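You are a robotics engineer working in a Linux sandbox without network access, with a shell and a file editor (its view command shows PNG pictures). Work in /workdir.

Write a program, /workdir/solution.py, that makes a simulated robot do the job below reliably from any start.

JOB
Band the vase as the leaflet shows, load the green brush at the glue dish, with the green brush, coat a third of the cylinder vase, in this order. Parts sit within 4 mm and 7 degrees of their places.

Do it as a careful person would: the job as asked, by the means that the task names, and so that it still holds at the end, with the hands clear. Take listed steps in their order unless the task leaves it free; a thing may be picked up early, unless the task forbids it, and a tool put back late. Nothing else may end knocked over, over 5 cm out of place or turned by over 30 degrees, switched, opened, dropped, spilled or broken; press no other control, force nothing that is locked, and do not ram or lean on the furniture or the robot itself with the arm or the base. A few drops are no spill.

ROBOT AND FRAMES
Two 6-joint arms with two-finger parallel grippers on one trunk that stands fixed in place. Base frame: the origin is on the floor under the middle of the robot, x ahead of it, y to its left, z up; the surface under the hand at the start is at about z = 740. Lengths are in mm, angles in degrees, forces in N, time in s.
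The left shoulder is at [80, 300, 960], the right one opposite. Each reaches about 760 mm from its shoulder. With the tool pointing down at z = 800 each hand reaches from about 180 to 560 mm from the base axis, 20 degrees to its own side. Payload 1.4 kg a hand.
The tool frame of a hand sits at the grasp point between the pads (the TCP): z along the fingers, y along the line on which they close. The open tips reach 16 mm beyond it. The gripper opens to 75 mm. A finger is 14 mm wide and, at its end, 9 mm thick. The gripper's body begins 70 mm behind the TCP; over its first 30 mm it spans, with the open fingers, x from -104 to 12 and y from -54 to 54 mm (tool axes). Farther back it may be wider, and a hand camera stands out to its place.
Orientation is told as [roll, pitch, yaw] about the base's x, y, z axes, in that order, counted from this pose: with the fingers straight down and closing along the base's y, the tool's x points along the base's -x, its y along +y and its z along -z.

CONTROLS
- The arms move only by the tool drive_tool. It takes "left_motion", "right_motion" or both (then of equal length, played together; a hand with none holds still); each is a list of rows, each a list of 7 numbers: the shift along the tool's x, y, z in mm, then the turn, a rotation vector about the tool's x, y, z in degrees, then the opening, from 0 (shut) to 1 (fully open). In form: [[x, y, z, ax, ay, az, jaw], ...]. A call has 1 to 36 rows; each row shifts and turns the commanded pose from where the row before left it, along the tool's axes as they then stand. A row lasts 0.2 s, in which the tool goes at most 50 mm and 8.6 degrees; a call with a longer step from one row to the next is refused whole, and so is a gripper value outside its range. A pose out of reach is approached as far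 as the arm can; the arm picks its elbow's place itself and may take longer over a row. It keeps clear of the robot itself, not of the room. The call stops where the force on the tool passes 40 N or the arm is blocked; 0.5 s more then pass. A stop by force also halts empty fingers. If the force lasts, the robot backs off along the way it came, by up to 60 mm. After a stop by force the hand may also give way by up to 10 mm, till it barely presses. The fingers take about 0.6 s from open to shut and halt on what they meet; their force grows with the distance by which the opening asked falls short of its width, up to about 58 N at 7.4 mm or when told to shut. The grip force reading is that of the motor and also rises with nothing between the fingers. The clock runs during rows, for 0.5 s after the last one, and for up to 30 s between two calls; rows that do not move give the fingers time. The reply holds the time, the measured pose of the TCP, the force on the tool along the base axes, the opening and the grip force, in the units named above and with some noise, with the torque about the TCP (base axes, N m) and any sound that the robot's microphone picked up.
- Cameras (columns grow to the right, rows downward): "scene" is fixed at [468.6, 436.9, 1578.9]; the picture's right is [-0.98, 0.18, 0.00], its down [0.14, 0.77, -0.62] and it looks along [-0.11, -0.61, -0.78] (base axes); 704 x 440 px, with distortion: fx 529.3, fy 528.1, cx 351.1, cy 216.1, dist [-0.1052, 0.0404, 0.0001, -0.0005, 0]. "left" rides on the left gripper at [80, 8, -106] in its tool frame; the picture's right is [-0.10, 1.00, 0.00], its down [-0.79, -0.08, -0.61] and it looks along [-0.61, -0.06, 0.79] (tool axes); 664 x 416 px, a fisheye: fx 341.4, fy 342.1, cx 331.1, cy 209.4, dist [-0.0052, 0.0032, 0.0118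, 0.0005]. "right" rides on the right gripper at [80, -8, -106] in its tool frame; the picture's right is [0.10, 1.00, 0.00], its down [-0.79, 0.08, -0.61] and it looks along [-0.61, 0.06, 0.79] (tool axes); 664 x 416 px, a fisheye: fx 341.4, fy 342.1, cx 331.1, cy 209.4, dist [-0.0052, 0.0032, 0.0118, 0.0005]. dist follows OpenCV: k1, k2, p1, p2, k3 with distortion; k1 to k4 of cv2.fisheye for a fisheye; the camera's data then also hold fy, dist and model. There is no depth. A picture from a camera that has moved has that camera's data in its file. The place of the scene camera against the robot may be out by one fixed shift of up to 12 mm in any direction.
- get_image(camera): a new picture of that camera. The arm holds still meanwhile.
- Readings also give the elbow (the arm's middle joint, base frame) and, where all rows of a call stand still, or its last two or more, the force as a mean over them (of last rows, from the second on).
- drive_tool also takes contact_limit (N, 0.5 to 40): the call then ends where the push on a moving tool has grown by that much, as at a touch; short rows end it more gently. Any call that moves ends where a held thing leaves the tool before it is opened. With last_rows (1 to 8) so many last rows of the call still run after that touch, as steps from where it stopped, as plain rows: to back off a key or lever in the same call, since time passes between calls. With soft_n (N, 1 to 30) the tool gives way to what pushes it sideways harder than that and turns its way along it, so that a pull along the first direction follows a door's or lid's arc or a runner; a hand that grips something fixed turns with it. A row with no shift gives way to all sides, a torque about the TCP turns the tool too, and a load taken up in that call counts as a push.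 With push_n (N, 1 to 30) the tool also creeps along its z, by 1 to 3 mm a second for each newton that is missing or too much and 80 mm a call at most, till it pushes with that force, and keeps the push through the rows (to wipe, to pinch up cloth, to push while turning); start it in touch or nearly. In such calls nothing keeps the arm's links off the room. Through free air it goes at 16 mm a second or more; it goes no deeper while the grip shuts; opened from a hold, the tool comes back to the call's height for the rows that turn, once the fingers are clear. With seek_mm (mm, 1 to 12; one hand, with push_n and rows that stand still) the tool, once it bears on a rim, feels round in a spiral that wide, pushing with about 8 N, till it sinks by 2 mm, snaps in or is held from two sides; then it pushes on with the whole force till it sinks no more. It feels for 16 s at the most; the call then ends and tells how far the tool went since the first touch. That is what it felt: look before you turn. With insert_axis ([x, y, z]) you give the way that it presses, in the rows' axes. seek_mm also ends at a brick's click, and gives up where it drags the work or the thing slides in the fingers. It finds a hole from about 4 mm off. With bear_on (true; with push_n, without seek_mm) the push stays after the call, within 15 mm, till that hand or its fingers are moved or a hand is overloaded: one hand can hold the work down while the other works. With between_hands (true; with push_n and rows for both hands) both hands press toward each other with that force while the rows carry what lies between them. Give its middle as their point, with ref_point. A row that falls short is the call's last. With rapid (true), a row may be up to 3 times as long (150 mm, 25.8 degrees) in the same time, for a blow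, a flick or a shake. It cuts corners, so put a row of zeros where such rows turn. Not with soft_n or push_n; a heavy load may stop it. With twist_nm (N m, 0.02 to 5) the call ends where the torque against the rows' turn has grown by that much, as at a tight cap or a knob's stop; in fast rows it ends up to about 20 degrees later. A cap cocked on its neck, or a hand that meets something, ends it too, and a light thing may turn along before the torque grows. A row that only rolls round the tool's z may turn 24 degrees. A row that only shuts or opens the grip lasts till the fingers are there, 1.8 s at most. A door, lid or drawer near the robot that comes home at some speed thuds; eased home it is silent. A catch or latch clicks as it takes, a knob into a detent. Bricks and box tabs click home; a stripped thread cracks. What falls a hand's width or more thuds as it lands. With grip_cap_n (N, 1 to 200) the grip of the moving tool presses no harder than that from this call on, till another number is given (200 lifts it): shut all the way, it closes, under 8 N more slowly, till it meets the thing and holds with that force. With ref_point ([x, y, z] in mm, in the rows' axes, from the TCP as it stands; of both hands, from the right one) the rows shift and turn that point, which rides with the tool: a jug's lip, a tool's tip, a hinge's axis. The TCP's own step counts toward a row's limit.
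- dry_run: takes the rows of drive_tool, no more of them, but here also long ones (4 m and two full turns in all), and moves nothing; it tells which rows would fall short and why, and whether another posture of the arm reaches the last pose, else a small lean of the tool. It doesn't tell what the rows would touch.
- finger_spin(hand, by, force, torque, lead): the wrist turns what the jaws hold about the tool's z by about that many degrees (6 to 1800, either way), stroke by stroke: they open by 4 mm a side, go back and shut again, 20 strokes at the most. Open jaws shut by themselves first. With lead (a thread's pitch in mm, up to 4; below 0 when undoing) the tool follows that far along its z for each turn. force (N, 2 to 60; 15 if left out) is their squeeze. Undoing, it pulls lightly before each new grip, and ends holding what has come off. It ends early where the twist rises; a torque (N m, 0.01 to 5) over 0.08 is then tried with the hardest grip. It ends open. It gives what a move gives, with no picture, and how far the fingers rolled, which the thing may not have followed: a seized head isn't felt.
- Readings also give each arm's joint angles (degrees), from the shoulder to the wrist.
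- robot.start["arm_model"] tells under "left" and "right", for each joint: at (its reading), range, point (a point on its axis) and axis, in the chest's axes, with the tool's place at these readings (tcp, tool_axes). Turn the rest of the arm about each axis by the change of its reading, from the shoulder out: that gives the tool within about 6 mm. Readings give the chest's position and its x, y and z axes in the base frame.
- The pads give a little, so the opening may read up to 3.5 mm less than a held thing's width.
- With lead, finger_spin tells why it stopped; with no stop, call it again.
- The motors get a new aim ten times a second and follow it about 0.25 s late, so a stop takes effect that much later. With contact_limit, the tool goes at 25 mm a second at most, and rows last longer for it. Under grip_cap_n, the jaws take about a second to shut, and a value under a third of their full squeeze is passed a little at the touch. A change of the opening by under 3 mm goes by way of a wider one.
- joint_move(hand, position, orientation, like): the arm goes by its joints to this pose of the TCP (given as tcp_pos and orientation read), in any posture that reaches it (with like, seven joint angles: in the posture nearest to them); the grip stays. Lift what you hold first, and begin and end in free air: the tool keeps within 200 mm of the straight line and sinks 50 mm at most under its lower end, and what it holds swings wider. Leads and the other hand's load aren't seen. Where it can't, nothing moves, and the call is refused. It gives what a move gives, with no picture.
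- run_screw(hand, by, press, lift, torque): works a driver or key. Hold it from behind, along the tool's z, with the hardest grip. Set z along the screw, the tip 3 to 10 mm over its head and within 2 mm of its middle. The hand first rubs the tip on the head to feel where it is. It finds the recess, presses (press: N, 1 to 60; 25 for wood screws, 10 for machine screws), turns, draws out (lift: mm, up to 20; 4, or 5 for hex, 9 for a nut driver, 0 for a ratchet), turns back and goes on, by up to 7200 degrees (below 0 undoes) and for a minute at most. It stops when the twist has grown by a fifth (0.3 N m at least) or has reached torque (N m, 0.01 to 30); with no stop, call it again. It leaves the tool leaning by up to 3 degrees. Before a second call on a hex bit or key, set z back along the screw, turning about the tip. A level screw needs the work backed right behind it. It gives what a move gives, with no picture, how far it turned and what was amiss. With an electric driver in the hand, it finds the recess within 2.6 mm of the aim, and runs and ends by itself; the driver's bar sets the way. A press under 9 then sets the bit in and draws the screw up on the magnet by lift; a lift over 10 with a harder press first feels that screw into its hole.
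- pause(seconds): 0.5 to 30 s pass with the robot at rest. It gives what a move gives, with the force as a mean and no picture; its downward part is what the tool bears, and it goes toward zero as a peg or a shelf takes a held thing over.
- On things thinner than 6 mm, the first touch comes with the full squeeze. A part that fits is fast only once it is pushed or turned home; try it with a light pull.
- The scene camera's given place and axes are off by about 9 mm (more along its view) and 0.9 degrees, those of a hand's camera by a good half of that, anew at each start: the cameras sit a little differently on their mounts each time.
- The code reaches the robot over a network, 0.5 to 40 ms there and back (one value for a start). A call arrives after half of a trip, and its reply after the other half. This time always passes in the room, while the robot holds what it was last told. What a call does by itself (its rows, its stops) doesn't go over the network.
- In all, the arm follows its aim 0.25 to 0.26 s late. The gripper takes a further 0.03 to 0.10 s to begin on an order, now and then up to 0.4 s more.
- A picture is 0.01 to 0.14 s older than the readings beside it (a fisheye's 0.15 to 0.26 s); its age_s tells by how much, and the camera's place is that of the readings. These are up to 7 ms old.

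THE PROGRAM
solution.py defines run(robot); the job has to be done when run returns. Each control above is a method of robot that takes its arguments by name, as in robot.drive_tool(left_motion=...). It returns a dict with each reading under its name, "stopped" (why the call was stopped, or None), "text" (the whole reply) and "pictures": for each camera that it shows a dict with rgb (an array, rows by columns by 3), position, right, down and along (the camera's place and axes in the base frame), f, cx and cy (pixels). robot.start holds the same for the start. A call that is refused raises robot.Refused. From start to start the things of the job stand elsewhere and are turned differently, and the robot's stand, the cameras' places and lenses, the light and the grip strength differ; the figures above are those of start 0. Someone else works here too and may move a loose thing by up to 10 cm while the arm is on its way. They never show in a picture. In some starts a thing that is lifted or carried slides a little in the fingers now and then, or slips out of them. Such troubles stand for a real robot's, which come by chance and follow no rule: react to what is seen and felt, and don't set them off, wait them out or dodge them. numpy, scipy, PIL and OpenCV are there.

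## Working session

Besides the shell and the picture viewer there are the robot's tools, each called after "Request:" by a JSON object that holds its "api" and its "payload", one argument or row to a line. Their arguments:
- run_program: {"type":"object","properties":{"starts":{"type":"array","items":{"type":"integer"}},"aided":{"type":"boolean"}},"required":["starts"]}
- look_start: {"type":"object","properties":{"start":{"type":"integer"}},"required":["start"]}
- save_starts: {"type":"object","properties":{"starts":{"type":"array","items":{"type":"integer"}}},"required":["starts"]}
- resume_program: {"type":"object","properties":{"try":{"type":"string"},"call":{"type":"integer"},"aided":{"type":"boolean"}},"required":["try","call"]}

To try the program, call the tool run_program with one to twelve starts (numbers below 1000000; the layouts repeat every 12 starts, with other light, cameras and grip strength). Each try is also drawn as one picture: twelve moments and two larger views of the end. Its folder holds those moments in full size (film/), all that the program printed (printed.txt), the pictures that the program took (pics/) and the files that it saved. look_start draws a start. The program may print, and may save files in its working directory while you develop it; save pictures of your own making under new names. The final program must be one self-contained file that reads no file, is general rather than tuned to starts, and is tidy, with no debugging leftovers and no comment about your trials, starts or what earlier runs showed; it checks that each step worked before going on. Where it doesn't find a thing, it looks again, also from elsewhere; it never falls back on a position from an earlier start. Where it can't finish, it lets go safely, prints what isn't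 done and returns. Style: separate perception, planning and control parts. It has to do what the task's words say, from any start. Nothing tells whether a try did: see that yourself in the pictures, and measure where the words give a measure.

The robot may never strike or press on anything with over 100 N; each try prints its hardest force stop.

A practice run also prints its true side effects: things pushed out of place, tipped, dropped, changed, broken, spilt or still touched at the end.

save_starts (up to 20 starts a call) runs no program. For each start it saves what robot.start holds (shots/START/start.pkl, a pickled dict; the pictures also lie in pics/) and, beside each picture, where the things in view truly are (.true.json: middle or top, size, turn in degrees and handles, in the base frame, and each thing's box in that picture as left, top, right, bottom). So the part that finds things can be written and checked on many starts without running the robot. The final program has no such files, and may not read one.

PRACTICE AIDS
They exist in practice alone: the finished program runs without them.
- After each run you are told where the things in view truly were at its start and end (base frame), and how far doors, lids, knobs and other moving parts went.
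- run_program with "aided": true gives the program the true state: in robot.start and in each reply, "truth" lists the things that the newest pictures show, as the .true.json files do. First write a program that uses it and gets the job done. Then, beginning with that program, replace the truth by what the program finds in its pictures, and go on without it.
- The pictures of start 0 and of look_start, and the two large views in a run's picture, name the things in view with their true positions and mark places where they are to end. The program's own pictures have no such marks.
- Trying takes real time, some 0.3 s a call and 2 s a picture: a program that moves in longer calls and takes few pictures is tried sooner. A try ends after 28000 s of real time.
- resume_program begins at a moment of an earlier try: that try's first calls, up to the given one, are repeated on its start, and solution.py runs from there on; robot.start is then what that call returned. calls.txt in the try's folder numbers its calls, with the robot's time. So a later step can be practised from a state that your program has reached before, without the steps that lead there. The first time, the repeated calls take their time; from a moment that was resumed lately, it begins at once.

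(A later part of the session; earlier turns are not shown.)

```bash
cd /workdir; cat src/45_scene.py src/50_room.py src/52_plans.py
```

```text
# ======================================================================================
# Perception: where the things are
# ======================================================================================

SURE_MERIT, SURE_SUPPORT, LEAST_SUPPORT = 4.3, 0.42, 0.33
LEVEL_SPREAD = np.array([3.0, 3.0, 0.8, 0.4, 0.4, 1.0])
ASLANT_SPREAD = np.array([3.0, 3.0, 2.0, 2.0, 2.0, 1.0])
LOOSE_SPREAD = np.array([4.0, 4.0, 4.0, 2.5, 2.5, 2.5])
GRIP_SPREAD = (2.5, 1.0, 2.5, 1.5, 4.0, 1.5)


def align_thing(views, kind, places, spread, rolls=(0,)):
    """The best match of a thing near its believed place; for the brush, of several turns about its length."""
    guesses = [places[kind] @ pose(turn(roll * X)) for roll in rolls]
    matches = [align(views, shape_among([kind], {**places, kind: guess}), guess, spread, 200) for guess in guesses]
    return max(matches, key=lambda match: match.support)


def anchored(view, shape, frame, spread):
    """A copy of a view that is placed by how it sees a shape with a known pose, and how well that was seen."""
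    match, view = align([view], shape, frame, spread, 600), copy.copy(view)
    view.pose = frame @ inverse(match.pose) @ view.pose
    return view, match.support * (match.seen > 20)


class Scene:
    """The believed poses of the things that are at rest and not lost."""

    def __init__(self):
        self.calibration = Calibration()
        self.places = {}
        self.traces = {}
        self.seated = set()

    def lose(self, kind, place):
        self.places.pop(kind, None)
        self.seated.discard(kind)
        self.traces[kind] = place

    def lift(self, kind):
        """Note that a thing is no longer at rest, and give where it was."""
        self.lose(kind, self.places[kind])
        return self.traces[kind]

    def last_seen(self, kinds):
        """The place on the ground near which one of these things was last seen, or None."""
        for kind in kinds:
            if kind in self.traces:
                return on_ground(self.calibration.board, self.traces[kind][None, :3, 3])[0]
        return None

    def ground(self):
        return [TABLE, BOARD_SOLIDS[0].at(self.calibration.board)]

    def solids(self, without=()):
        rests = [solid.at(self.calibration.board) for solid in BOARD_SOLIDS[1:]]
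        return rests + [solid.at(place) for kind, place in self.places.items() if kind not in without for solid in kind.solids]

    def unexplored(self, missing):
        """Solids that cover all places where the missing things may stand."""
        heights = [kind.height + SEATS[VASE].rest * (kind is VASE and kind in self.traces) for kind in missing]
        solids = [block((-420, -200, 0), (320, 200, max(height, DISH_HEIGHT) + 5)) for height in heights]
        if LEAFLET in missing:
            solids.append(block((-330, -20, -200), (330, 320, 0)).at(pose(position=(0, 135, -8)) @ LEAFLET_SHEET))
        return [replace(solid.at(self.calibration.board), opaque=False) for solid in solids]

    def is_level(self, place):
        ground = on_ground(self.calibration.board, place[None, :3, 3])[0]
        return tilt_of(place) < 3.5 and abs(place[2, 3] - ground[2]) < 4.5

    def levelled(self, place):
        ground = on_ground(self.calibration.board, place[None, :3, 3])[0]
        return flat_pose(*ground, heading(place[:3, 0]))

    def find(self, views, kinds):
        """Search the pictures for some things, and note those that are found beyond doubt."""
        board, found = self.calibration.board, []
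        for kind in sorted(kinds, key=KINDS.index):
            leaflet = self.places.get(LEAFLET)
            matches = search(views, kind, *likely_poses(views, kind, board, leaflet))
            if kind is VASE and merit(matches[0]) < 1.4 * SURE_MERIT:
                matches += search(views, kind, toppled(board, leaflet), np.full(6, 4.0))
            if kind is BRUSH:
                matches = [align_thing(views, kind, {kind: matches[0].pose}, ASLANT_SPREAD, range(-75, 91, 15))]
            sure = [match for match in matches if merit(match) > SURE_MERIT and match.support > SURE_SUPPORT]
            if kind is LEAFLET and sure:
                self.places[kind] = self.levelled(sure[0].pose)
            found += [(kind, match) for match in sure]
        for kind, match in sorted(found, key=lambda entry: -entry[1].support):
            taken = [other.middle(place) for other, place in self.places.items() if other.radius]
            if kind not in self.places and all(length(kind.middle(match.pose) - middle) > 20 for middle in taken if kind.radius):
                self.places[kind] = match.pose
                self.confirm(views, kind)
        for kind, seat in SEATS.items():
            if kind in kinds and kind not in self.places and seat.base in self.tower():
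                self.check_seat(views, kind, SURE_SUPPORT)

    def tower(self):
        """The pedestal and the parts that have been seen to sit on it."""
        return [kind for kind in (PEDESTAL, *SEATS) if kind in self.places and (kind is PEDESTAL or kind in self.seated)]

    def confirm(self, views, kind, spread=None):
        """Look for a thing at its believed place and correct that. A thing that is not there counts as lost."""
        group = self.tower() if kind in self.tower() else [kind]
        guess = before = self.places[group[0]]
        usual = LOOSE_SPREAD if kind is BRUSH else ASLANT_SPREAD
        if kind is not BRUSH and self.is_level(before):
            guess, usual = self.levelled(before), LEVEL_SPREAD
        match = align(views, shape_among(group, self.places), guess, usual if spread is None else spread, 500)
        there = match.support > LEAST_SUPPORT and match.seen > 20
        for member in group:
            if there:
                self.places[member] = match.pose @ inverse(before) @ self.places[member]
            else:
                self.lift(member)
        return there

    def check_seat(self, views, kind, least_support=LEAST_SUPPORT):
        """See how a part that has been let go sits on its base. A part that is not there counts as lost."""
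        seat, tower = SEATS[kind], self.tower()
        seated = self.places[seat.base] @ pose(position=seat.rest * Z)
        places = {**self.places, kind: seated}
        views = [anchored(view, shape_among(tower, places), places[PEDESTAL], (3, 3, 2, 0.6, 0.6, 0.5))[0] for view in views]
        heights = np.r_[seat.rest, np.arange(seat.rest + 7, seat.mouth + 4, 7)]
        guesses = [self.places[seat.base] @ pose(position=height * Z) for height in heights]
        matches = [align_thing(views, kind, {**places, kind: guess}, (1.5, 1.5, 2, 2, 2, 0)) for guess in guesses]
        best = max(matches, key=lambda match: match.support + 0.05 * (match is matches[0]))
        self.lose(kind, seated)
        if best.support > least_support and best.seen > 15:
            off_seat = inverse(seated) @ best.pose
            if length(off_seat[:3, 3]) < 2.5 + 1.5 * seat.slack and tilt_of(off_seat) < 5:
                self.seated.add(kind)
            self.places[kind] = seated if kind in self.seated else best.pose
        return kind in self.seated

    def in_hand(self, views, kind, tool, guess, spread):
        """A held thing's pose in the tool frame, or None where the pictures do not show it there."""
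        places = {**self.places, kind: tool @ guess}
        matches = []
        for wider in (1, 3):
            matches.append(align_thing(views, kind, places, spread_about(tool, np.multiply(spread, (wider, 1, wider, 1, wider, 1)), places[kind])))
            if matches[-1].support > 0.55:
                break
        best = max(matches, key=lambda match: match.support)
        return inverse(tool) @ best.pose if best.support > LEAST_SUPPORT and best.seen > 20 else None

    def from_aside(self, view, posture, kind, guess, spread):
        """Another camera's view of a hand, placed by the fingers, and the held thing's pose in the tool frame; or None."""
        tool = self.calibration.tool(posture)
        view, support = anchored(view, gripper_shape(posture.hand, posture.opening), tool, (5, 5, 5, 0.6, 0.6, 0.6))
        in_hand = self.in_hand([view], kind, tool, guess, spread) if support > LEAST_SUPPORT else None
        return None if in_hand is None else (view, in_hand)


def bristle_tint(view, brush):
    """The logarithm of blue over red on the flat of the bristles, which glue turns from yellow to pale blue; None where it is hidden."""
    bristles = carry(brush, box_points(range(86, 102), range(-5, 6), [0]))
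    if view.sees(bristles).mean() < 0.9:
        return None
    red, _, blue = view.sample(view.rgb, view.project(bristles)).mean(axis=0) * view.white
    return math.log(blue / red)


class Approach:
    """Follows a held part and the mouth that it is to enter. Each camera compares the two for itself,
    so that the cameras' own places do not matter."""

    def __init__(self, scene, kind, in_hand):
        self.scene, self.kind, self.seat = scene, kind, SEATS[kind]
        self.seen = {hand: (in_hand, scene.places[self.seat.base]) for hand in HANDS}

    def measure(self, views, tool, doubt):
        """From the part's foot to the mouth, and the turn that makes their axes parallel; or None."""
        base, offsets, weights, leans, lean_weights = self.seat.base, [], [], [], []
        for hand, view in views.items():
            in_hand, base_pose = self.seen[hand]
            shift = base_pose @ inverse(self.scene.places[base])
            places = {kind: shift @ self.scene.places[kind] for kind in self.scene.tower()} | {self.kind: tool @ in_hand}
            mouth = pose(position=carry(base_pose, self.seat.mouth * Z))
            priors = {self.kind: np.diag(np.square([doubt, doubt, doubt, 1.5, 1.5, 0])),
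                      base: spread_about(mouth, (doubt, doubt, doubt, 0.4, 0.4, 0), base_pose)}
            part, target = (align_thing([view], kind, places, prior) for kind, prior in priors.items())
            if min(part.support, target.support) < LEAST_SUPPORT or min(part.seen, target.seen) < 15:
                continue
            self.seen[hand] = inverse(tool) @ part.pose, target.pose
            foot, mouth = part.pose[:3, 3], carry(target.pose, self.seat.mouth * Z)
            along = (mouth - view.eye) / 140
            covariance = (part.covariance_at(foot, priors[self.kind] * 4) + target.covariance_at(mouth, priors[base] * 4)
                          + (0.04 * np.eye(3) + 0.5 * np.outer(along, along)) * (along @ along))
            offsets.append(mouth - foot)
            weights.append(np.linalg.inv(covariance))
            leans.append(turn_between(part.pose[:3, 2], target.pose[:3, 2]))
            lean_weights.append(np.outer(unit(along), unit(along)) + 0.25 * np.eye(3))
        return (weighted_mean(offsets, weights), weighted_mean(leans, lean_weights)) if offsets else None


def weighted_mean(vectors, weights):
    return np.linalg.solve(np.sum(weights, axis=0), np.einsum("kij,kj->i", weights, vectors))


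# ======================================================================================
# Planning: what is in the way, and ways around it
# ======================================================================================

TABLE = block((-2000, -2000, 0), (2000, 2000, TABLE_Z))
TRUNK = [block((-300, -410, 858), (163, 410, 897)), block((-300, -200, 0), (110, 200, 860)), block((-150, -60, 890), (40, 60, 1700)),
         *(drum(58, 890, 1015).at(flat_pose(65, 300 * side, 0)) for side in (-1, 1))]


def ball_distance(points, balls):
    squares = dot(points, points)[..., None] - 2 * points @ balls[:, :3].T + dot(balls[:, :3], balls[:, :3])
    return (np.sqrt(np.abs(squares)) - balls[:, 3]).min(-1)


@dataclass
class Space:
    """The room as one arm finds it. `on_tool` is balls in its tool frame, `other_arm` balls in the base frame."""
    calibration: Calibration
    hand: str
    on_tool: np.ndarray
    ground: list
    solids: list
    other_arm: np.ndarray

    def joints_for(self, tool, slack=0.0):
        return self.calibration.joints_for(self.hand, tool, slack=slack)

    def tool_at(self, joints):
        return self.calibration.frames(self.hand, joints)[..., 6, :, :]

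    def balls_at(self, joints):
        return body_balls(self.calibration.frames(self.hand, joints), self.on_tool)

    def clearance(self, joints, grace=0.0):
        """The least gap to anything, for one posture or an array of them. Small parts may be nearer the ground by `grace`."""
        balls = self.balls_at(joints)
        centres, radii = balls[..., :3], balls[..., 3]
        gaps = np.min([solid.distance(centres) for solid in self.ground], axis=0) + grace * (radii < 9.5)
        gaps = np.min([gaps, ball_distance(centres, self.other_arm) - 10] + [solid.distance(centres) for solid in self.solids], axis=0)
        free = len(ARM_BALLS[1]) + len(ARM_BALLS[2])
        gaps[..., free:] = np.min([gaps[..., free:]] + [solid.distance(centres[..., free:, :]) for solid in TRUNK], axis=0)
        return (gaps - radii).min(-1)

    def effort(self, tools, least_gap=4.0, grace=0.0):
        """How awkward some poses of the tool are together: infinite where one is out of reach or too near something."""
        postures = []
        for tool in tools:
            postures.append(self.joints_for(tool))
            if postures[-1] is None:
                return math.inf
        postures = np.array(postures)
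        gap = self.clearance(postures, grace).min()
        if gap < least_gap:
            return math.inf
        margins = np.minimum(postures - JOINT_LOW, JOINT_HIGH - postures).min(0)
        cramped = np.maximum((8, 8, 25, 10, 12, 8) - margins, 0).sum()
        return max(22 - gap, 0) + 0.6 * cramped + 0.04 * np.abs(postures[:, 4:] - JOINT_ZERO[4:]).mean(0) @ (2, 1)

    def in_sight(self, eye, point):
        """Whether nothing stands between an eye and the surroundings of a point."""
        sight = np.linspace(eye, point + 75 * unit(eye - point), 14)
        gaps = [solid.distance(sight) for solid in self.solids + TRUNK if solid.opaque] + [ball_distance(sight, self.other_arm)]
        return np.min(gaps) > 15

    def line(self, start, tool, slack=1.5):
        """Postures that take the tool straight from a posture to a pose, or None."""
        origin = self.tool_at(start)
        step = difference(tool, origin)
        count = math.ceil(max(length(step[:3]) / 12, length(step[3:]) / 4, 1))
        path = [start] + [self.joints_for(blend(origin, tool, k / count), slack) for k in range(1, count + 1)]
        return None if any(joints is None for joints in path) else np.array(path)

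    def is_clear(self, corners, margin):
        """Whether a way keeps its margin, which may shrink toward ends that are themselves near something."""
        path = spaced(np.array(corners), 1.5)
        gaps = self.clearance(path)
        travel = np.r_[0, np.cumsum(joint_travel(np.diff(path, axis=0)))]
        needed = np.minimum(gaps[0] - 1.5 + 0.7 * travel, gaps[-1] - 1.5 + 0.7 * (travel[-1] - travel))
        return bool(np.all(gaps >= np.minimum(needed, margin)))

    def route(self, start, goal, margin=22.0):
        """A short clear way between two postures, or None."""
        if self.is_clear([start, goal], margin):
            return spaced(np.array([start, goal]), 2.0)
        rng = np.random.default_rng(0)
        for scatter in (8, 16, 30):
            shares = np.sort(rng.uniform(0, 1, (150, 2, 1)), axis=1)
            bends = rng.normal(0, scatter, (150, 1, 6)) + rng.normal(0, scatter / 2, (150, 2, 6)) + scatter * UPWARD
            stops = np.clip(start + (goal - start) * shares + bends, JOINT_LOW, JOINT_HIGH)
            ways = [np.array([start, *pair, goal]) for pair in stops[self.clearance(stops).min(1) > margin]]
            for way in sorted(ways, key=lambda w: joint_travel(np.diff(w, axis=0)).sum())[:40]:
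                if self.is_clear(way, margin):
                    return spaced(way, 2.0)
        return None


UPWARD = np.array([0, -0.7, -0.2, 0.3, 0, 0])


def joint_travel(change):
    """How far a change of posture moves the hand, counted in degrees of the shoulder."""
    return np.linalg.norm(change * np.array([1, 1, 1, 0.6, 0.5, 0.3]), axis=-1)


def spaced(corners, spacing):
    """Postures at even steps along a way that is given by its corners."""
    legs = [np.linspace(a, b, math.ceil(joint_travel(b - a) / spacing + 1e-6) + 1)[1:] for a, b in zip(corners, corners[1:])]
    return np.vstack([corners[:1], *legs])


# ======================================================================================
# Planning: where to look from
# ======================================================================================

def bearing_from(hand, point):
    return heading(np.asarray(point) - (60, 300 * SIDE[hand], 0))


def joint_margin(joints):
    return float(np.minimum(joints - JOINT_LOW, JOINT_HIGH - joints).min())


def viewpoints(space, point, distance, elevation, bearing=None):
    """Postures from which the hand's camera has a point in plain view, those nearest to the wish first."""
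    mount = space.calibration.mount[space.hand]
    aim = mount[:3, :3] @ turn(15 * X) @ Z
    ahead = bearing_from(space.hand, point)
    bearing = ahead if bearing is None else bearing
    options = itertools.product(ahead + np.arange(-100, 101, 12.5), range(-30, 70, 8), (1.0, 1.2, 1.45, 1.8))
    def cost(option):
        yaw, tilt, farther = option
        return abs(wrap(yaw - bearing)) * 0.6 + abs(67 - tilt - elevation) + 60 * (farther - 1)
    for yaw, tilt, farther in sorted(options, key=cost):
        rotation = tool_rotation(yaw, tilt)
        eye = point - rotation @ aim * distance * farther
        joints = space.joints_for(pose(rotation, eye - rotation @ mount[:3, 3]))
        if joints is not None and joint_margin(joints) > 3 and space.clearance(joints) > 25 and space.in_sight(eye, point):
            yield joints


def parking_pose(hand):
    return pose(tool_rotation(0), (275, 320 * SIDE[hand], 985))


def lookouts(board, near=None):
    """The rounds of a search, each a list of looks: hand, point, distance and elevation."""
    rounds = [(("right", 0, 0, 380, 55), ("right", 170, -20, 330, 75), ("left", 0, 0, 380, 55), ("left", -250, 0, 330, 55)),
              (("left", -120, -90, 300, 70), ("left", -330, 110, 300, 45), ("right", 220, 90, 300, 60)),
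              (("right", -120, 100, 330, 45), ("right", 260, -90, 300, 80), ("left", 120, -110, 330, 60))]
    if near is not None:
        yield [(hand, near, 320, 55) for hand in HANDS]
    for looks in rounds:
        yield [(hand, carry(board, (x, y, 0)), distance, elevation) for hand, x, y, distance, elevation in looks]
```

```bash
cd /workdir; cat src/54_grasps.py src/56_brushwork.py
```

```text
# ======================================================================================
# Planning: how to take the parts and where to build
# ======================================================================================

HOVER, LIFT = 22.0, 35.0
FINGER_GRACE = 12.0
SPINS = np.arange(0, 360, 10.0)


@dataclass
class Grasp:
    """How to take a thing: its pose in the tool frame, the fingers' opening on it and before it,
    from how far back along them to come, and how the hand's camera may correct that pose."""
    in_hand: np.ndarray
    width: float
    dislike: float = 0.0
    opening: float = FULL_OPENING
    hand: str = ""
    stand_off: float = 60.0
    spread: tuple = GRIP_SPREAD


def hold(tilt, height, in_tool):
    """A round thing's pose in the frame of a tilted tool, where its axis at some height passes a point."""
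    return pose(position=in_tool) @ inverse(pose(tool_rotation(0, tilt), height * Z))


def clasps(kind):
    """The ways to hold a round thing across its middle."""
    if kind is VASE:
        for tilt in (25, 35, 45, 55):
            under_palm = (60 - kind.radius * math.sin(tilt * RAD)) / math.cos(tilt * RAD)
            yield Grasp(hold(tilt, kind.height - under_palm, -2 * X), kind.grip_width, abs(tilt - 27) / 5)
        for tilt, height in itertools.product((63, 70, 77, 84, 88, 92), (64, 72, 80)):
            yield Grasp(hold(tilt, height, 7 * Z - 2 * X), kind.grip_width, tilt / 6)
    else:
        for tilt, higher in itertools.product((-15, -5, 5, 15, 25, 35, 45), (0, 3)):
            yield Grasp(hold(tilt, max(kind.height - 1, 19) + higher, -4 * X), kind.grip_width, abs(tilt - 30) / 4 + higher)


def pinches(band):
    """The ways to hold a band by its wall, which need less room but only serve to move it."""
    for tilt, side in itertools.product((-20, -10, 5, 20), (-1, 1)):
        yield Grasp(hold(tilt, 20, side * (band.radius - 2) * Y - 4 * X), 4.0, abs(tilt - 10) / 6, opening=30.0)


def squared(kind, in_hand, grasp):
    """A thing's pose in the tool frame once the closing fingers have pushed it square between them."""
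    axis = in_hand[:3, 2 if kind.radius else 0]
    turned = pose(turn(turn_between(axis, axis * (1, 0, 1)))) @ in_hand
    return shifted(turned, Y * (grasp.in_hand[1, 3] - turned[1, 3]))


def spun(frame, spin):
    return frame @ pose(turn(spin * Z))


def depth_of_reach(kind, in_hand):
    """How far a held part can follow its axis into its seat before the vase's top nears the palm."""
    seat = SEATS[kind]
    depths = np.arange(seat.mouth - seat.rest, 0, -2.0)
    if seat.base is not VASE:
        return depths[0]
    hand = np.vstack([PLATE_BALLS, HOUSING_BALLS])
    gaps = [(drum(VASE.radius, -200, depth).at(in_hand).distance(hand[:, :3]) - hand[:, 3]).min() for depth in depths]
    return depths[np.argmax(np.array(gaps) > 3)]


def best_arrival(space, in_hand, frame, depth):
    """The least effort and the spin with which a held round thing can come down its axis to below a frame."""
    def effort(spin):
        end = spun(frame, spin) @ pose(position=-depth * Z) @ inverse(in_hand)
        return space.effort([shifted(end, (depth + HOVER) * frame[:3, 2]), end, backed_off(end, 80)], grace=FINGER_GRACE)
    return min((effort(spin), spin) for spin in SPINS)


def seat_of(scene, kind, in_hand):
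    """The frame of the mouth that a part's foot has to reach, and how far it then goes down."""
    seat = SEATS[kind]
    return scene.places[seat.base] @ pose(position=seat.mouth * Z), depth_of_reach(kind, in_hand)


def best_departure(space, kind, place, in_hand):
    """The least effort with which a round thing can be taken, and the spin and the stand-off for it."""
    top = max(carry(place, kind.balls[:, :3])[:, 2] + kind.balls[:, 3])
    options = []
    for spin in SPINS:
        tool = spun(place, spin) @ inverse(in_hand)
        stand_off = float(np.clip((top + 35 - tool[2, 3]) / max(-tool[2, 2], 0.01), 60, 130))
        options.append((space.effort([tool, backed_off(tool, stand_off), shifted(tool, LIFT * Z)], grace=FINGER_GRACE), spin, stand_off))
    return min(options)


def plan_grasp(scene, kind, place, grasps, space_for, site=None):
    """The easiest grasp of a round thing with which it can also be put on a site or else on its seat; or None."""
    least, best = math.inf, None
    for grasp, hand in itertools.product(sorted(grasps, key=lambda grasp: grasp.dislike), HANDS):
        if grasp.dislike >= least:
            break
        effort, spin, stand_off = best_departure(space_for(hand, [kind], grasp.opening), kind, place, grasp.in_hand)
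        effort += grasp.dislike
        if effort < least:
            goal, beside = ((site, 0.0), [kind]) if site is not None else (seat_of(scene, kind, grasp.in_hand), [kind, VASE])
            effort += best_arrival(space_for(hand, beside, grasp.opening), grasp.in_hand, *goal)[0]
        if effort < least:
            least, best = effort, replace(grasp, in_hand=spun(grasp.in_hand, -spin), hand=hand, stand_off=stand_off)
    return best


def reach_from(hand, point):
    return length(np.subtract(point[:2], (60, 300 * SIDE[hand])))


def is_good_site(scene, place):
    """Whether the vase can be built up and coated on a pedestal that stands there."""
    before_leaflet = -local(scene.places[LEAFLET], place[:3, 3])[1]
    return (scene.is_level(place) and before_leaflet > 55
            and 330 < reach_from("right", place[:3, 3]) < 560 and 420 < reach_from("left", place[:3, 3]) < 670)


def free_sites(scene, kind, place):
    """Places on the board for a thing, first those with room, in easy reach and near to where it is."""
    points = carry(scene.calibration.board, level_grid((-160, -70), (161, 71), 14.0, 0).reshape(-1, 3))
    gaps = np.min([solid.distance(points + 8 * Z) for solid in scene.solids([kind])], axis=0) - kind.radius
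    ways = np.linalg.norm(points - place[:3, 3], axis=1)
    right, left = (np.array([reach_from(hand, point) for point in points]) for hand in ("right", "left"))
    strains = np.maximum(right - 490, 0) + (np.maximum(left - 600, 0) if kind is PEDESTAL else np.maximum(260 - right, 0))
    inside = np.all(np.abs(local(scene.calibration.board, points)[:, :2]) < BOARD_HALF - kind.radius - 4, axis=1)
    order = np.argsort(np.maximum(55 - gaps, 0) + 0.15 * ways + 0.5 * strains)
    sites = [flat_pose(*points[k]) for k in order if gaps[k] > 12 and inside[k]]
    return [site for site in sites if kind is not PEDESTAL or is_good_site(scene, site)]


def plan_move(scene, kind, space_for):
    """A grasp and a site that bring the pedestal to where the vase can be built, or a band to where it can be clasped."""
    for site in free_sites(scene, kind, scene.places[kind])[:24:3]:
        if kind is PEDESTAL or plan_grasp(scene, kind, site, clasps(kind), space_for):
            grasps = clasps(kind) if kind.height > WIDE_BAND.height else [*clasps(kind), *pinches(kind)]
            grasp = plan_grasp(scene, kind, scene.places[kind], grasps, space_for, site)
            if grasp:
                return grasp, site
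    return None



# ======================================================================================
# Planning: how to hold the brush, dip it and stroke with it
# ======================================================================================

PAINTER, HELPER = "left", "right"
PEN_TILT, PEN_STATION = 80.0, -62.0
END_ON_SPREAD = (2.0, 1.0, 0.0, 1.5, 3.0, 1.0)


def pen_grasps():
    """The painter's grasps: near the handle's end, with the brush nearly along the fingers and its flat face toward them."""
    poses = [pose(turn((PEN_TILT - 180) * Y) @ turn(roll * X), -3 * X) @ pose(position=-PEN_STATION * X) for roll in (90, -90)]
    return [Grasp(in_hand, 7.1, opening=40.0, hand=PAINTER, stand_off=70.0, spread=END_ON_SPREAD) for in_hand in poses]


def cross_grasps(scene, place, space_for):
    """The grasps across its handle with which the helper can take the brush from a place or lay it there, the easiest first."""
    grasps = []
    for opening in (34.0, 25.0, 19.0):
        space = space_for(HELPER, [BRUSH], opening)
        for station, flip, tilt in itertools.product((10, 22, -2, 32), (180, 0), (-8, 5, 18, 30, 40)):
            rotation, handle = tool_rotation(heading(place[:3, 0]) + flip, tilt), carry(place, station * X)
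            tool = pose(rotation, handle - 4 * rotation[:, 2])
            fingers = carry_balls(tool, finger_balls(opening))
            ground = np.where(beyond_board(scene.calibration.board, fingers[:, :3])[0] < fingers[:, 3] + 2, BOARD_Z, TABLE_Z)
            undersides = fingers[:, 2] - fingers[:, 3]
            rise = max((ground - undersides).max(), 0)
            if handle[2] - (undersides.min() + rise) > 3.5:
                tool = shifted(tool, max(rise - 1.5, 0) * Z)
                effort = space.effort([tool, backed_off(tool, 60), shifted(tool, LIFT * Z)], grace=FINGER_GRACE)
                dislike = effort + (34 - opening) / 1.5 + abs(station - 12) / 4 + abs(tilt - 15) / 8 + 3 * (flip == 0)
                grasps.append(Grasp(inverse(tool) @ place, 10.4, dislike, opening, HELPER))
    return sorted((grasp for grasp in grasps if grasp.dislike < math.inf), key=lambda grasp: grasp.dislike)


def plan_handover(held, grasps, space_for):
    """A pose of the brush at which it can pass from one grasp to one of some others, and that one; or None."""
    rng, options = np.random.default_rng(0), []
    for grasp, _ in itertools.product(grasps, range(2500)):
        yaw, slope, roll, *place = rng.uniform((-110, -20, -180, 270, -120, 850), (20, 50, 180, 500, 200, 1050))
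        frame = pose(turn(yaw * Z) @ turn(slope * Y) @ turn(roll * X), place)
        margin = 25.0
        for each, share in itertools.product((held, grasp), (0, 1)):
            if margin > 5:
                joints = solve_joints(each.hand, backed_off(frame @ inverse(each.in_hand), share * each.stand_off))
                margin = min(margin, 0 if joints is None else joint_margin(joints))
        if margin > 5:
            options.append((margin, frame, grasp))
    spaces = {hand: space_for(hand, [BRUSH], 12) for hand in HANDS}

    def effort(frame, grasp):
        room = min(solid.distance(carry(frame, BRUSH.balls[:, :3])).min() for solid in spaces[PAINTER].solids + spaces[PAINTER].ground)
        total = grasp.dislike + (frame[2, 3] - TABLE_Z) / 40 + max(60 - room, 0)
        for one, other in ((held, grasp), (grasp, held)):
            joints, tool = spaces[other.hand].joints_for(frame @ inverse(other.in_hand)), frame @ inverse(one.in_hand)
            if joints is None or room < 35:
                return math.inf
            space = replace(spaces[one.hand], on_tool=hand_balls(one.hand, one.opening))
            tools = [tool, backed_off(tool, one.stand_off)]
            total += space.effort(tools, least_gap=18) / 2
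            total += replace(space, other_arm=spaces[other.hand].balls_at(joints)).effort(tools, least_gap=2) / 2
        return total

    efforts = [(effort(*option[1:]), *option[1:]) for option in sorted(options, key=lambda option: -option[0])[:150]]
    least, frame, grasp = min(efforts, key=lambda entry: entry[0], default=(math.inf, None, None))
    return (frame, grasp) if least < math.inf else None


def tip_frame(in_hand):
    """The frame of the brush's tip in the painter's tool frame: x along the brush, z up the bristles' width."""
    along = in_hand[:3, 0]
    up = unit(np.cross(along, Y))
    return pose(np.c_[along, np.cross(up, along), up], carry(in_hand, BRUSH_TIP * X))


def pointing(tip, yaw, slope, roll=0.0):
    return pose(turn(yaw * Z) @ turn(slope * Y) @ turn(roll * X), tip)


def brush_space(space, in_hand):
    """The painter's room where the bristles are meant to touch."""
    return replace(space, on_tool=np.vstack([hand_balls(PAINTER, 8), carry_balls(in_hand, BRUSH.balls[:-3])]))


def showing_postures(space, in_hand):
    """The painter's postures in which the flat of the bristles is turned to the helper, always in the same order."""
    for height, reach, slope, yaw in itertools.product((1010, 1060), (430, 380, 490), (20, 32), (-36, -24, -48)):
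        tool = pointing((reach, -40, height), yaw, slope) @ inverse(tip_frame(in_hand))
        if space.effort([tool], least_gap=30) < math.inf:
            yield space.joints_for(tool)


DISH_FLOOR, ABOVE_DISH = 2.0, 45.0
BRUSH_PROFILE = np.vstack([np.linspace((0, 0, -10), (-28, 0, -10), 5), np.linspace((-35, 0, -8.6), (-62, 0, -4.8), 5),
                           np.linspace((-72, 0, -5.5), (-130, 0, -5.5), 6), [(0, 0, 10)]])


def room_in_dish(points):
    """How far points in the dish's frame are from its wall: inside of it or above it."""
    beyond = np.abs(points[:, :2]) - (GLUE_HALF - GLUE_CORNER)
    inside = GLUE_CORNER - np.linalg.norm(np.maximum(beyond, 0), axis=1) - np.minimum(beyond.max(1), 0)
    return np.maximum(inside - 4, points[:, 2] - DISH_HEIGHT).min()


def plan_dip(space, in_hand, dish):
    """The pose of the brush's tip, in the dish's frame, with its lower corner on the floor; or None."""
    space = replace(space, solids=[solid for solid in space.solids if solid.distance(carry(dish, 10 * Z)) > 0])
    options = []
    for swing, slope in itertools.product(range(-60, 61, 10), range(22, 63, 5)):
        yaw = bearing_from(PAINTER, dish[:3, 3]) + swing - heading(dish[:3, 0])
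        corners = [pointing(along * direction(yaw) + DISH_FLOOR * Z, yaw, slope) for along in range(-10, 41, 5)]
        tip = max((corner @ pose(position=BRUSH_HALF_WIDTH * Z) for corner in corners), key=lambda tip: room_in_dish(carry(tip, BRUSH_PROFILE)))
        room = room_in_dish(carry(tip, BRUSH_PROFILE))
        if room > 1:
            tool = dish @ tip @ inverse(tip_frame(in_hand))
            options.append((brush_space(space, in_hand).effort([tool, shifted(tool, ABOVE_DISH * Z)]) + 3 * max(9 - room, 0) + slope / 10, tip))
    least, tip = min(options, key=lambda option: option[0], default=(math.inf, None))
    return tip if least < math.inf else None


STRIPE = 12
STROKE_TOP, STROKE_BOTTOM = 120.0, 42.0
ANGLES_OF_ATTACK = [*itertools.product((14, 25, 36), (8, 18, 30, 42)), (50, 8), (50, 18)]
SKID = 0.3


@dataclass
class Stroke:
    """A stripe down the vase between its bands. The brush meets the glass at the grazing angle, whose sign tells from which side."""
    azimuth: float
    grazing: float
    slope: float
    effort: float = math.inf

    def tool(self, in_hand, vase, height, gap, back=0.0):
        """The tool's pose with the tip at a height on the vase and a gap from it, drawn back from there along the brush.

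        The tip's edge lies along the glass, with its upper and its lower end pressed a little harder from stripe to stripe.
        Pressed on, the tip skids some way round the vase, so it is aimed short of its stripe."""
        aim = self.azimuth - SKID * self.grazing
        tip = carry(vase, height * Z) + (VASE.radius + gap) * direction(aim)
        yaw = aim + math.copysign(90, self.grazing) + self.grazing
        roll = math.atan(math.sin(self.slope * RAD) * math.tan(self.grazing * RAD)) / RAD + (4 if self.azimuth // STRIPE % 2 else -4)
        return pointing(tip, yaw, self.slope, roll) @ pose(position=-back * X) @ inverse(tip_frame(in_hand))

    def pressing(self, in_hand, vase, height, harder):
        """The tool's pose that presses the tip on. High up the vase gives way; lower down the wrist has to, which it does sideways."""
        sideways = 1 + 4.5 * (STROKE_TOP - height) / (STROKE_TOP - STROKE_BOTTOM) + harder
        return self.tool(in_hand, vase, height, -4 - sideways, sideways * abs(math.sin(self.grazing * RAD)))

    def way_out(self, in_hand, vase, height):
        return [self.tool(in_hand, vase, height, 10), self.tool(in_hand, vase, height, 18, 45)]


def plan_stroke(space, in_hand, vase, azimuth):
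    """The easiest stroke down a stripe; its effort is infinite where there is none."""
    space, strokes = brush_space(space, in_hand), []
    for (grazing, slope), side in itertools.product(ANGLES_OF_ATTACK, (-1, 1)):
        stroke = Stroke(azimuth, side * grazing, slope)
        ends = [stroke.tool(in_hand, vase, height, gap, back) for gap, back in ((-10, 0), (18, 45)) for height in (STROKE_TOP, STROKE_BOTTOM)]
        stroke.effort = space.effort(ends, least_gap=8) + max(25 - grazing, 3 * (grazing - 25)) / 6 + slope / 5
        strokes.append(stroke)
    return min(strokes, key=lambda stroke: stroke.effort)


def plan_sweep(space, in_hand, vase, offset):
    """The azimuths of the stripes that the brush can reach, in their order round the vase from the side that faces away from the painter."""
    far_side = bearing_from(PAINTER, vase[:3, 3]) // STRIPE * STRIPE + offset
    return [azimuth for azimuth in far_side + np.arange(0, 360, STRIPE) if plan_stroke(space, in_hand, vase, azimuth).effort < math.inf]
```

```bash
cd /workdir; cat src/60_control.py src/65_hands.py
```

```text
# ======================================================================================
# Control: one arm
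# ======================================================================================

ROW_TIME, ROW_SHIFT, ROW_TURN, ROWS_PER_CALL = 0.2, 49.0, 8.4, 36
JOINT_SPEED = np.array([40.0, 30.0, 30.0, 45.0, 45.0, 45.0])
FRICTION = np.array([0.38, 0.0, 0.8, 0.55, 0.62, 0.68])
FRICTION_PER_NM = np.array([0.0, 0.165, 0.0, 0.0, 0.0, 0.0])
RESTING_LEAD = 0.3
LIMIT_RESERVE = np.array([2.0, 2.0, 4.0, 1.2, 3.0, 2.0])
JOINT_GIVE = np.array([0.72, 0.72, 0.72, 5.7, 5.7, 5.7])
SHOULDER, SHOULDER_LAG = 1, 0.45


class Setback(Exception):
    """A step has not gone as planned."""


class Arm:
    """Drives one arm. Its joints stick, so the command has to lead each of them by its friction."""

    def __init__(self, robot, hand, listeners):
        self.robot, self.hand, self.listeners = robot, hand, listeners
        self.joints = self.opening = None
        self.read(robot.start)
        self.command = self.joints
        self.jaw = FULL_OPENING
        self.side = np.zeros(6)
        self.bias = np.zeros(6)
        self.extra_friction = np.zeros(6)
        self.held = self.in_hand = self.grasp = None
        listeners.append(self.read)

    @property
    def posture(self):
        return Posture(self.hand, self.joints, self.side, self.opening)

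    @property
    def angles(self):
        """The joints' angles as they would read without backlash."""
        return self.joints - BACKLASH * self.side

    def read(self, reply):
        joints = solve_joints(self.hand, read_pose(reply, self.hand), slack=30)
        self.joints = self.joints if joints is None else joints
        self.opening = reply[self.hand + "_opening"]

    def friction(self, joints):
        return FRICTION + self.extra_friction + FRICTION_PER_NM * np.abs(gravity_torques(link_frames(self.hand, joints)))

    def offset(self, joints):
        """How far the command has to stand from a posture to hold it, with the load in the hand."""
        if self.held is None:
            return self.bias
        frames = link_frames(self.hand, joints)
        levers = joint_jacobian(frames, self.held.middle(frames[6] @ self.in_hand))[2] / RAD / 1000
        return self.bias + JOINT_GIVE * self.held.weight * levers

    def rows(self, commands):
        """Rows of drive_tool that pass through these postures, and the posture at the end of each."""
        rows, ends, last = [], [], self.command
        for command in np.clip(commands, JOINT_LOW - LIMIT_RESERVE, JOINT_HIGH + LIMIT_RESERVE):
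            whole = difference(tool_pose(self.hand, command), tool_pose(self.hand, last))
            count = math.ceil(1.02 * max(length(whole[:3]) / ROW_SHIFT, length(whole[3:]) / ROW_TURN, 0.1))
            for end in np.linspace(last, command, count + 1)[1:]:
                step = inverse(tool_pose(self.hand, last)) @ tool_pose(self.hand, end)
                rows.append([*step[:3, 3].tolist(), *turn_vector(step[:3, :3]).tolist(), self.jaw / FULL_OPENING])
                ends.append(end)
                last = end
        return rows, ends

    def play(self, commands):
        """Send postures to the robot as they are."""
        rows, ends = self.rows(commands)
        for first in range(0, len(rows), ROWS_PER_CALL):
            batch = slice(first, first + ROWS_PER_CALL)
            try:
                reply = self.robot.drive_tool(**{self.hand + "_motion": rows[batch]})
            except self.robot.Refused as refusal:
                raise Setback(f"a move of the {self.hand} arm was refused: {refusal}") from refusal
            for listener in self.listeners:
                listener(reply)
            self.command = ends[batch][-1]
            if reply["stopped"]:
                self.command = self.joints
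                raise Setback(f"the {self.hand} arm stopped: {reply['stopped']}")
            if "out of reach" in reply["text"]:
                self.take_over(reply)
                raise Setback(f"a move of the {self.hand} arm fell short")

    def take_over(self, reply):
        """Command the arm to where a reply has it, after the robot has changed the command on its own."""
        self.command = self.joints
        with contextlib.suppress(self.robot.Refused):
            self.read(self.robot.joint_move(hand=self.hand, position=reply[self.hand + "_tcp_pos"], orientation=reply[self.hand + "_orientation"]))

    def wait(self, rows=2):
        self.play([self.command] * rows)

    def timed(self, path, speed):
        """A posture for each row along a path, with a gentle start and end, and how each joint is turning there."""
        tools = tool_pose(self.hand, path)
        steps = np.array([difference(b, a) for a, b in zip(tools, tools[1:])])
        seconds = np.max([np.linalg.norm(steps[:, :3], axis=1) / speed, np.linalg.norm(steps[:, 3:], axis=1) / min(38, speed / 3),
                          (np.abs(np.diff(path, axis=0)) / JOINT_SPEED).max(1)], axis=0)
        clock = np.r_[0, np.cumsum(seconds + 1e-6)]
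        count = math.ceil(clock[-1] / ROW_TIME) + (2 if speed > 60 else 0)
        pace = np.minimum(np.minimum(np.arange(count), np.arange(count)[::-1]) + 1, 3 if speed > 60 else 1)
        times = np.r_[0, np.cumsum(pace)] / pace.sum() * clock[-1]
        postures = np.column_stack([np.interp(times, clock, angles) for angles in path.T])
        return postures[1:], np.tanh(np.diff(postures, axis=0) * (count / 0.2) * (pace.mean() / pace)[:, None])

    def follow(self, path, speed=210.0, free=True):
        """Move along a path of postures and come to rest at its end. A move in free air also teaches the arm's sag."""
        postures, turning = self.timed(path, speed)
        friction = self.friction(postures)
        commands = postures + [self.offset(joints) for joints in postures] + (friction + BACKLASH) * turning
        side = np.clip(self.side + turning.sum(0) * 0.5, -1, 1)
        self.side = np.where(np.abs(turning[-1]) > 0.5, np.sign(turning[-1]), side)
        take_up = path[0] + self.offset(path[0]) + 0.7 * friction[0] * turning[0]
        goal = postures[-1] + BACKLASH * self.side
        self.play([take_up, *commands, commands[-1], goal + self.offset(goal) + RESTING_LEAD * friction[-1] * self.side])
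        if free and np.abs(goal - self.joints).max() > 1.5:
            self.wait()
        elif free:
            short = (goal - self.joints) * (np.abs(turning[-1]) > 0.9)
            self.bias = self.bias + 0.5 * short
            self.extra_friction = self.extra_friction + 0.08 * short * self.side

    def wiggle(self, joints, angles):
        """Bring a few joints to their angles in spite of friction, by a swing about them that dies away."""
        centre, swing = self.command.copy(), np.zeros(6)
        centre[joints] = angles + self.offset(self.joints)[joints]
        swing[joints] = self.friction(self.joints)[joints]
        self.side = np.where(swing > 0, 0, self.side)
        self.play([centre + swing * size * (-1) ** k for k, size in enumerate(np.linspace(2.8, 1.0, 12))] + [centre] * 2)

    def turn_shoulder(self, angle):
        """Turn the shoulder alone, slowly, while friction holds the other joints still."""
        lead = math.copysign(self.friction(self.joints)[SHOULDER], angle)
        start = self.joints[SHOULDER] + self.offset(self.joints)[SHOULDER] + lead
        end = start + angle + math.copysign(SHOULDER_LAG, angle)
        angles = np.r_[np.linspace(start, end, math.ceil(abs(end - start) / 0.35) + 1), end, end - 0.7 * lead]
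        commands = np.tile(self.command, (len(angles), 1))
        commands[:, SHOULDER] = angles
        self.side = np.where(np.arange(6) == SHOULDER, np.sign(angle), self.side)
        self.play(commands)

    def grip(self, opening):
        self.jaw = opening
        self.wait()


# ======================================================================================
# Control: both arms and the cameras
# ======================================================================================

class Worker:
    """Looks, and moves the arms through the scene."""

    def __init__(self, robot):
        self.robot, self.scene = robot, Scene()
        self.calibration = self.scene.calibration
        listeners = []
        self.arms = {hand: Arm(robot, hand, listeners) for hand in HANDS}

    def tool(self, hand):
        return self.calibration.tool(self.arms[hand].posture)

    def missing(self):
        held = [arm.held for arm in self.arms.values()]
        return [kind for kind in KINDS if kind not in self.scene.places and kind not in held]

    def on_tool(self, hand):
        arm = self.arms[hand]
        held = [] if arm.held is None else [carry_balls(arm.in_hand, arm.held.balls)]
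        return np.vstack([hand_balls(hand, arm.opening), *held])

    def space(self, hand, without=()):
        other = OTHER[hand]
        other_arm = body_balls(self.calibration.frames(other, self.arms[other].joints), self.on_tool(other))
        solids = self.scene.solids(without) + self.scene.unexplored(self.missing())
        return Space(self.calibration, hand, self.on_tool(hand), self.scene.ground(), solids, other_arm)

    def empty_space(self, hand, without=(), opening=FULL_OPENING):
        """The room for a hand that is open and empty."""
        return replace(self.space(hand, without), on_tool=hand_balls(hand, opening))

    def view_of(self, picture, camera):
        """A picture, placed as well as is known, with the robot's own body marked in it."""
        view = View(picture)
        view.posture = self.arms[camera].posture if camera in HANDS else None
        view.pose = self.calibration.camera(view)[0]
        for hand, arm in self.arms.items():
            if hand == camera:
                for hull in gripper_hulls(hand, arm.opening):
                    view.hide(carry(self.tool(hand), hull))
            else:
                view.hide_behind_balls(body_balls(self.calibration.frames(hand, arm.joints), hand_balls(hand, arm.opening)))
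        view.hide_behind_boxes([solid for solid in TRUNK if not solid.round])
        return view

    def look(self, camera, learn=True):
        """A new view. What it shows of the board improves the calibration, unless that is to hold still."""
        view = self.view_of(self.robot.get_image(camera=camera)["pictures"][camera], camera)
        if learn and self.calibration.board_settled:
            self.calibration.learn(view)
        return view

    def try_go(self, hand, postures, space=None):
        """Go to the first of some postures to which there is a clear way."""
        space = space or self.space(hand)
        for joints in itertools.islice(postures, 5):
            path = None if joints is None else space.route(self.arms[hand].angles, joints)
            if path is not None:
                self.arms[hand].follow(path)
                return True
        return False

    def go(self, hand, tool):
        if not self.try_go(hand, [self.calibration.joints_for(hand, tool, slack=1.5)]):
            raise Setback(f"there is no clear way for the {hand} hand")

    def slide(self, hand, tool, speed=50.0, free=True):
        """Move the tool in a straight line, to one pose or through several."""
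        path, space = [self.arms[hand].angles], self.space(hand)
        for corner in np.reshape(tool, (-1, 4, 4)):
            leg = space.line(path[-1], corner, 3)
            if leg is None:
                raise Setback(f"the {hand} hand cannot reach that far")
            path.extend(leg[1:])
        self.arms[hand].follow(np.array(path), speed, free)

    def reach(self, hand, tool, speed=40.0, within=2.0):
        """Slide to a pose, and once more if the joints have stuck short of it."""
        self.slide(hand, tool, speed)
        if length(difference(self.tool(hand), tool)[:3]) > within:
            self.slide(hand, tool, speed / 2, free=False)

    def withdraw(self, hand, distance):
        """Draw a hand back along its fingers, as far as it can up to a distance."""
        space, arm = self.space(hand), self.arms[hand]
        for share in (1.0, 0.7, 0.4):
            path = space.line(arm.angles, backed_off(self.tool(hand), share * distance))
            if path is not None and space.clearance(path[-1]) > min(space.clearance(path[0]), 5):
                return arm.follow(path, 80)

    def back_out(self, hand):
        """Take a hand that is near something straight away from it. A part may be on its seat, so it only goes up."""
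        space, arm, tool = self.space(hand), self.arms[hand], self.tool(hand)
        gap = space.clearance(arm.angles)
        ways = [Z] if arm.held in (PEDESTAL, *SEATS) else [-tool[:3, 2], Z]
        for way, distance in itertools.product(ways, (90, 130, 50)):
            path = space.line(arm.angles, shifted(tool, distance * way))
            if gap < 20 and path is not None and space.clearance(path[-1]) > max(gap + 3, -5 if arm.held else -math.inf):
                return arm.follow(path, 70)

    def is_parked(self, hand):
        return length(difference(self.tool(hand), parking_pose(hand))[:3]) < 25

    def park(self, hand):
        if not self.is_parked(hand):
            self.go(hand, parking_pose(hand))

    def park_both(self):
        """Park the hands in whichever order leaves them a way."""
        with contextlib.suppress(Setback):
            self.park("left")
        self.park("right")
        self.park("left")

    def look_at(self, hand, point, distance, elevation, space=None):
        """A view of a point from about this distance and height, or None where the hand cannot get one."""
        space = space or self.space(hand)
        return self.look(hand) if self.try_go(hand, viewpoints(space, point, distance, elevation)) else None

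    def descent(self, hand, point):
        """How a point on the tool moves per degree of each joint, and per mm that the shoulder alone lowers it."""
        slopes = joint_jacobian(self.calibration.frames(hand, self.arms[hand].joints), point)[:3]
        return slopes, slopes[:, SHOULDER] / -slopes[2, SHOULDER]

    def nudge(self, hand, point, shift, within):
        """Shift a point on the tool sideways, by tenths of a mm, counted across the way that it will descend."""
        arm = self.arms[hand]
        on_tool, goal = local(self.tool(hand), point), point + shift
        slopes, downward = self.descent(hand, point)
        across = np.c_[np.eye(2), downward[:2]]
        pairs = ([3, 4], [2, 4], [3, 0], [2, 0])
        joints = next((pair for pair in pairs if np.linalg.svd(across @ slopes[:, pair])[1][-1] > 1.3), pairs[-1])
        trim = np.zeros(2)
        for _ in range(3):
            miss = across @ (goal - carry(self.tool(hand), on_tool))
            if length(miss) < within:
                break
            angles = arm.angles[joints] + np.linalg.solve(across @ slopes[:, joints], miss)
            arm.wiggle(joints, angles + trim)
            trim += 0.6 * (angles - arm.angles[joints])

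    def lower(self, hand, point, distance):
        """Lower a point on the tool by the shoulder alone, till it is there or meets something. Tells how far it went."""
        on_tool, travel = local(self.tool(hand), point), 0.0
        for _ in range(3):
            self.arms[hand].turn_shoulder((travel - distance) / self.descent(hand, point)[0][2, SHOULDER])
            before, travel = travel, point[2] - carry(self.tool(hand), on_tool)[2]
            if (distance - travel) * np.sign(distance) < 3 or abs(travel - before) < 1.5:
                break
        return travel
```

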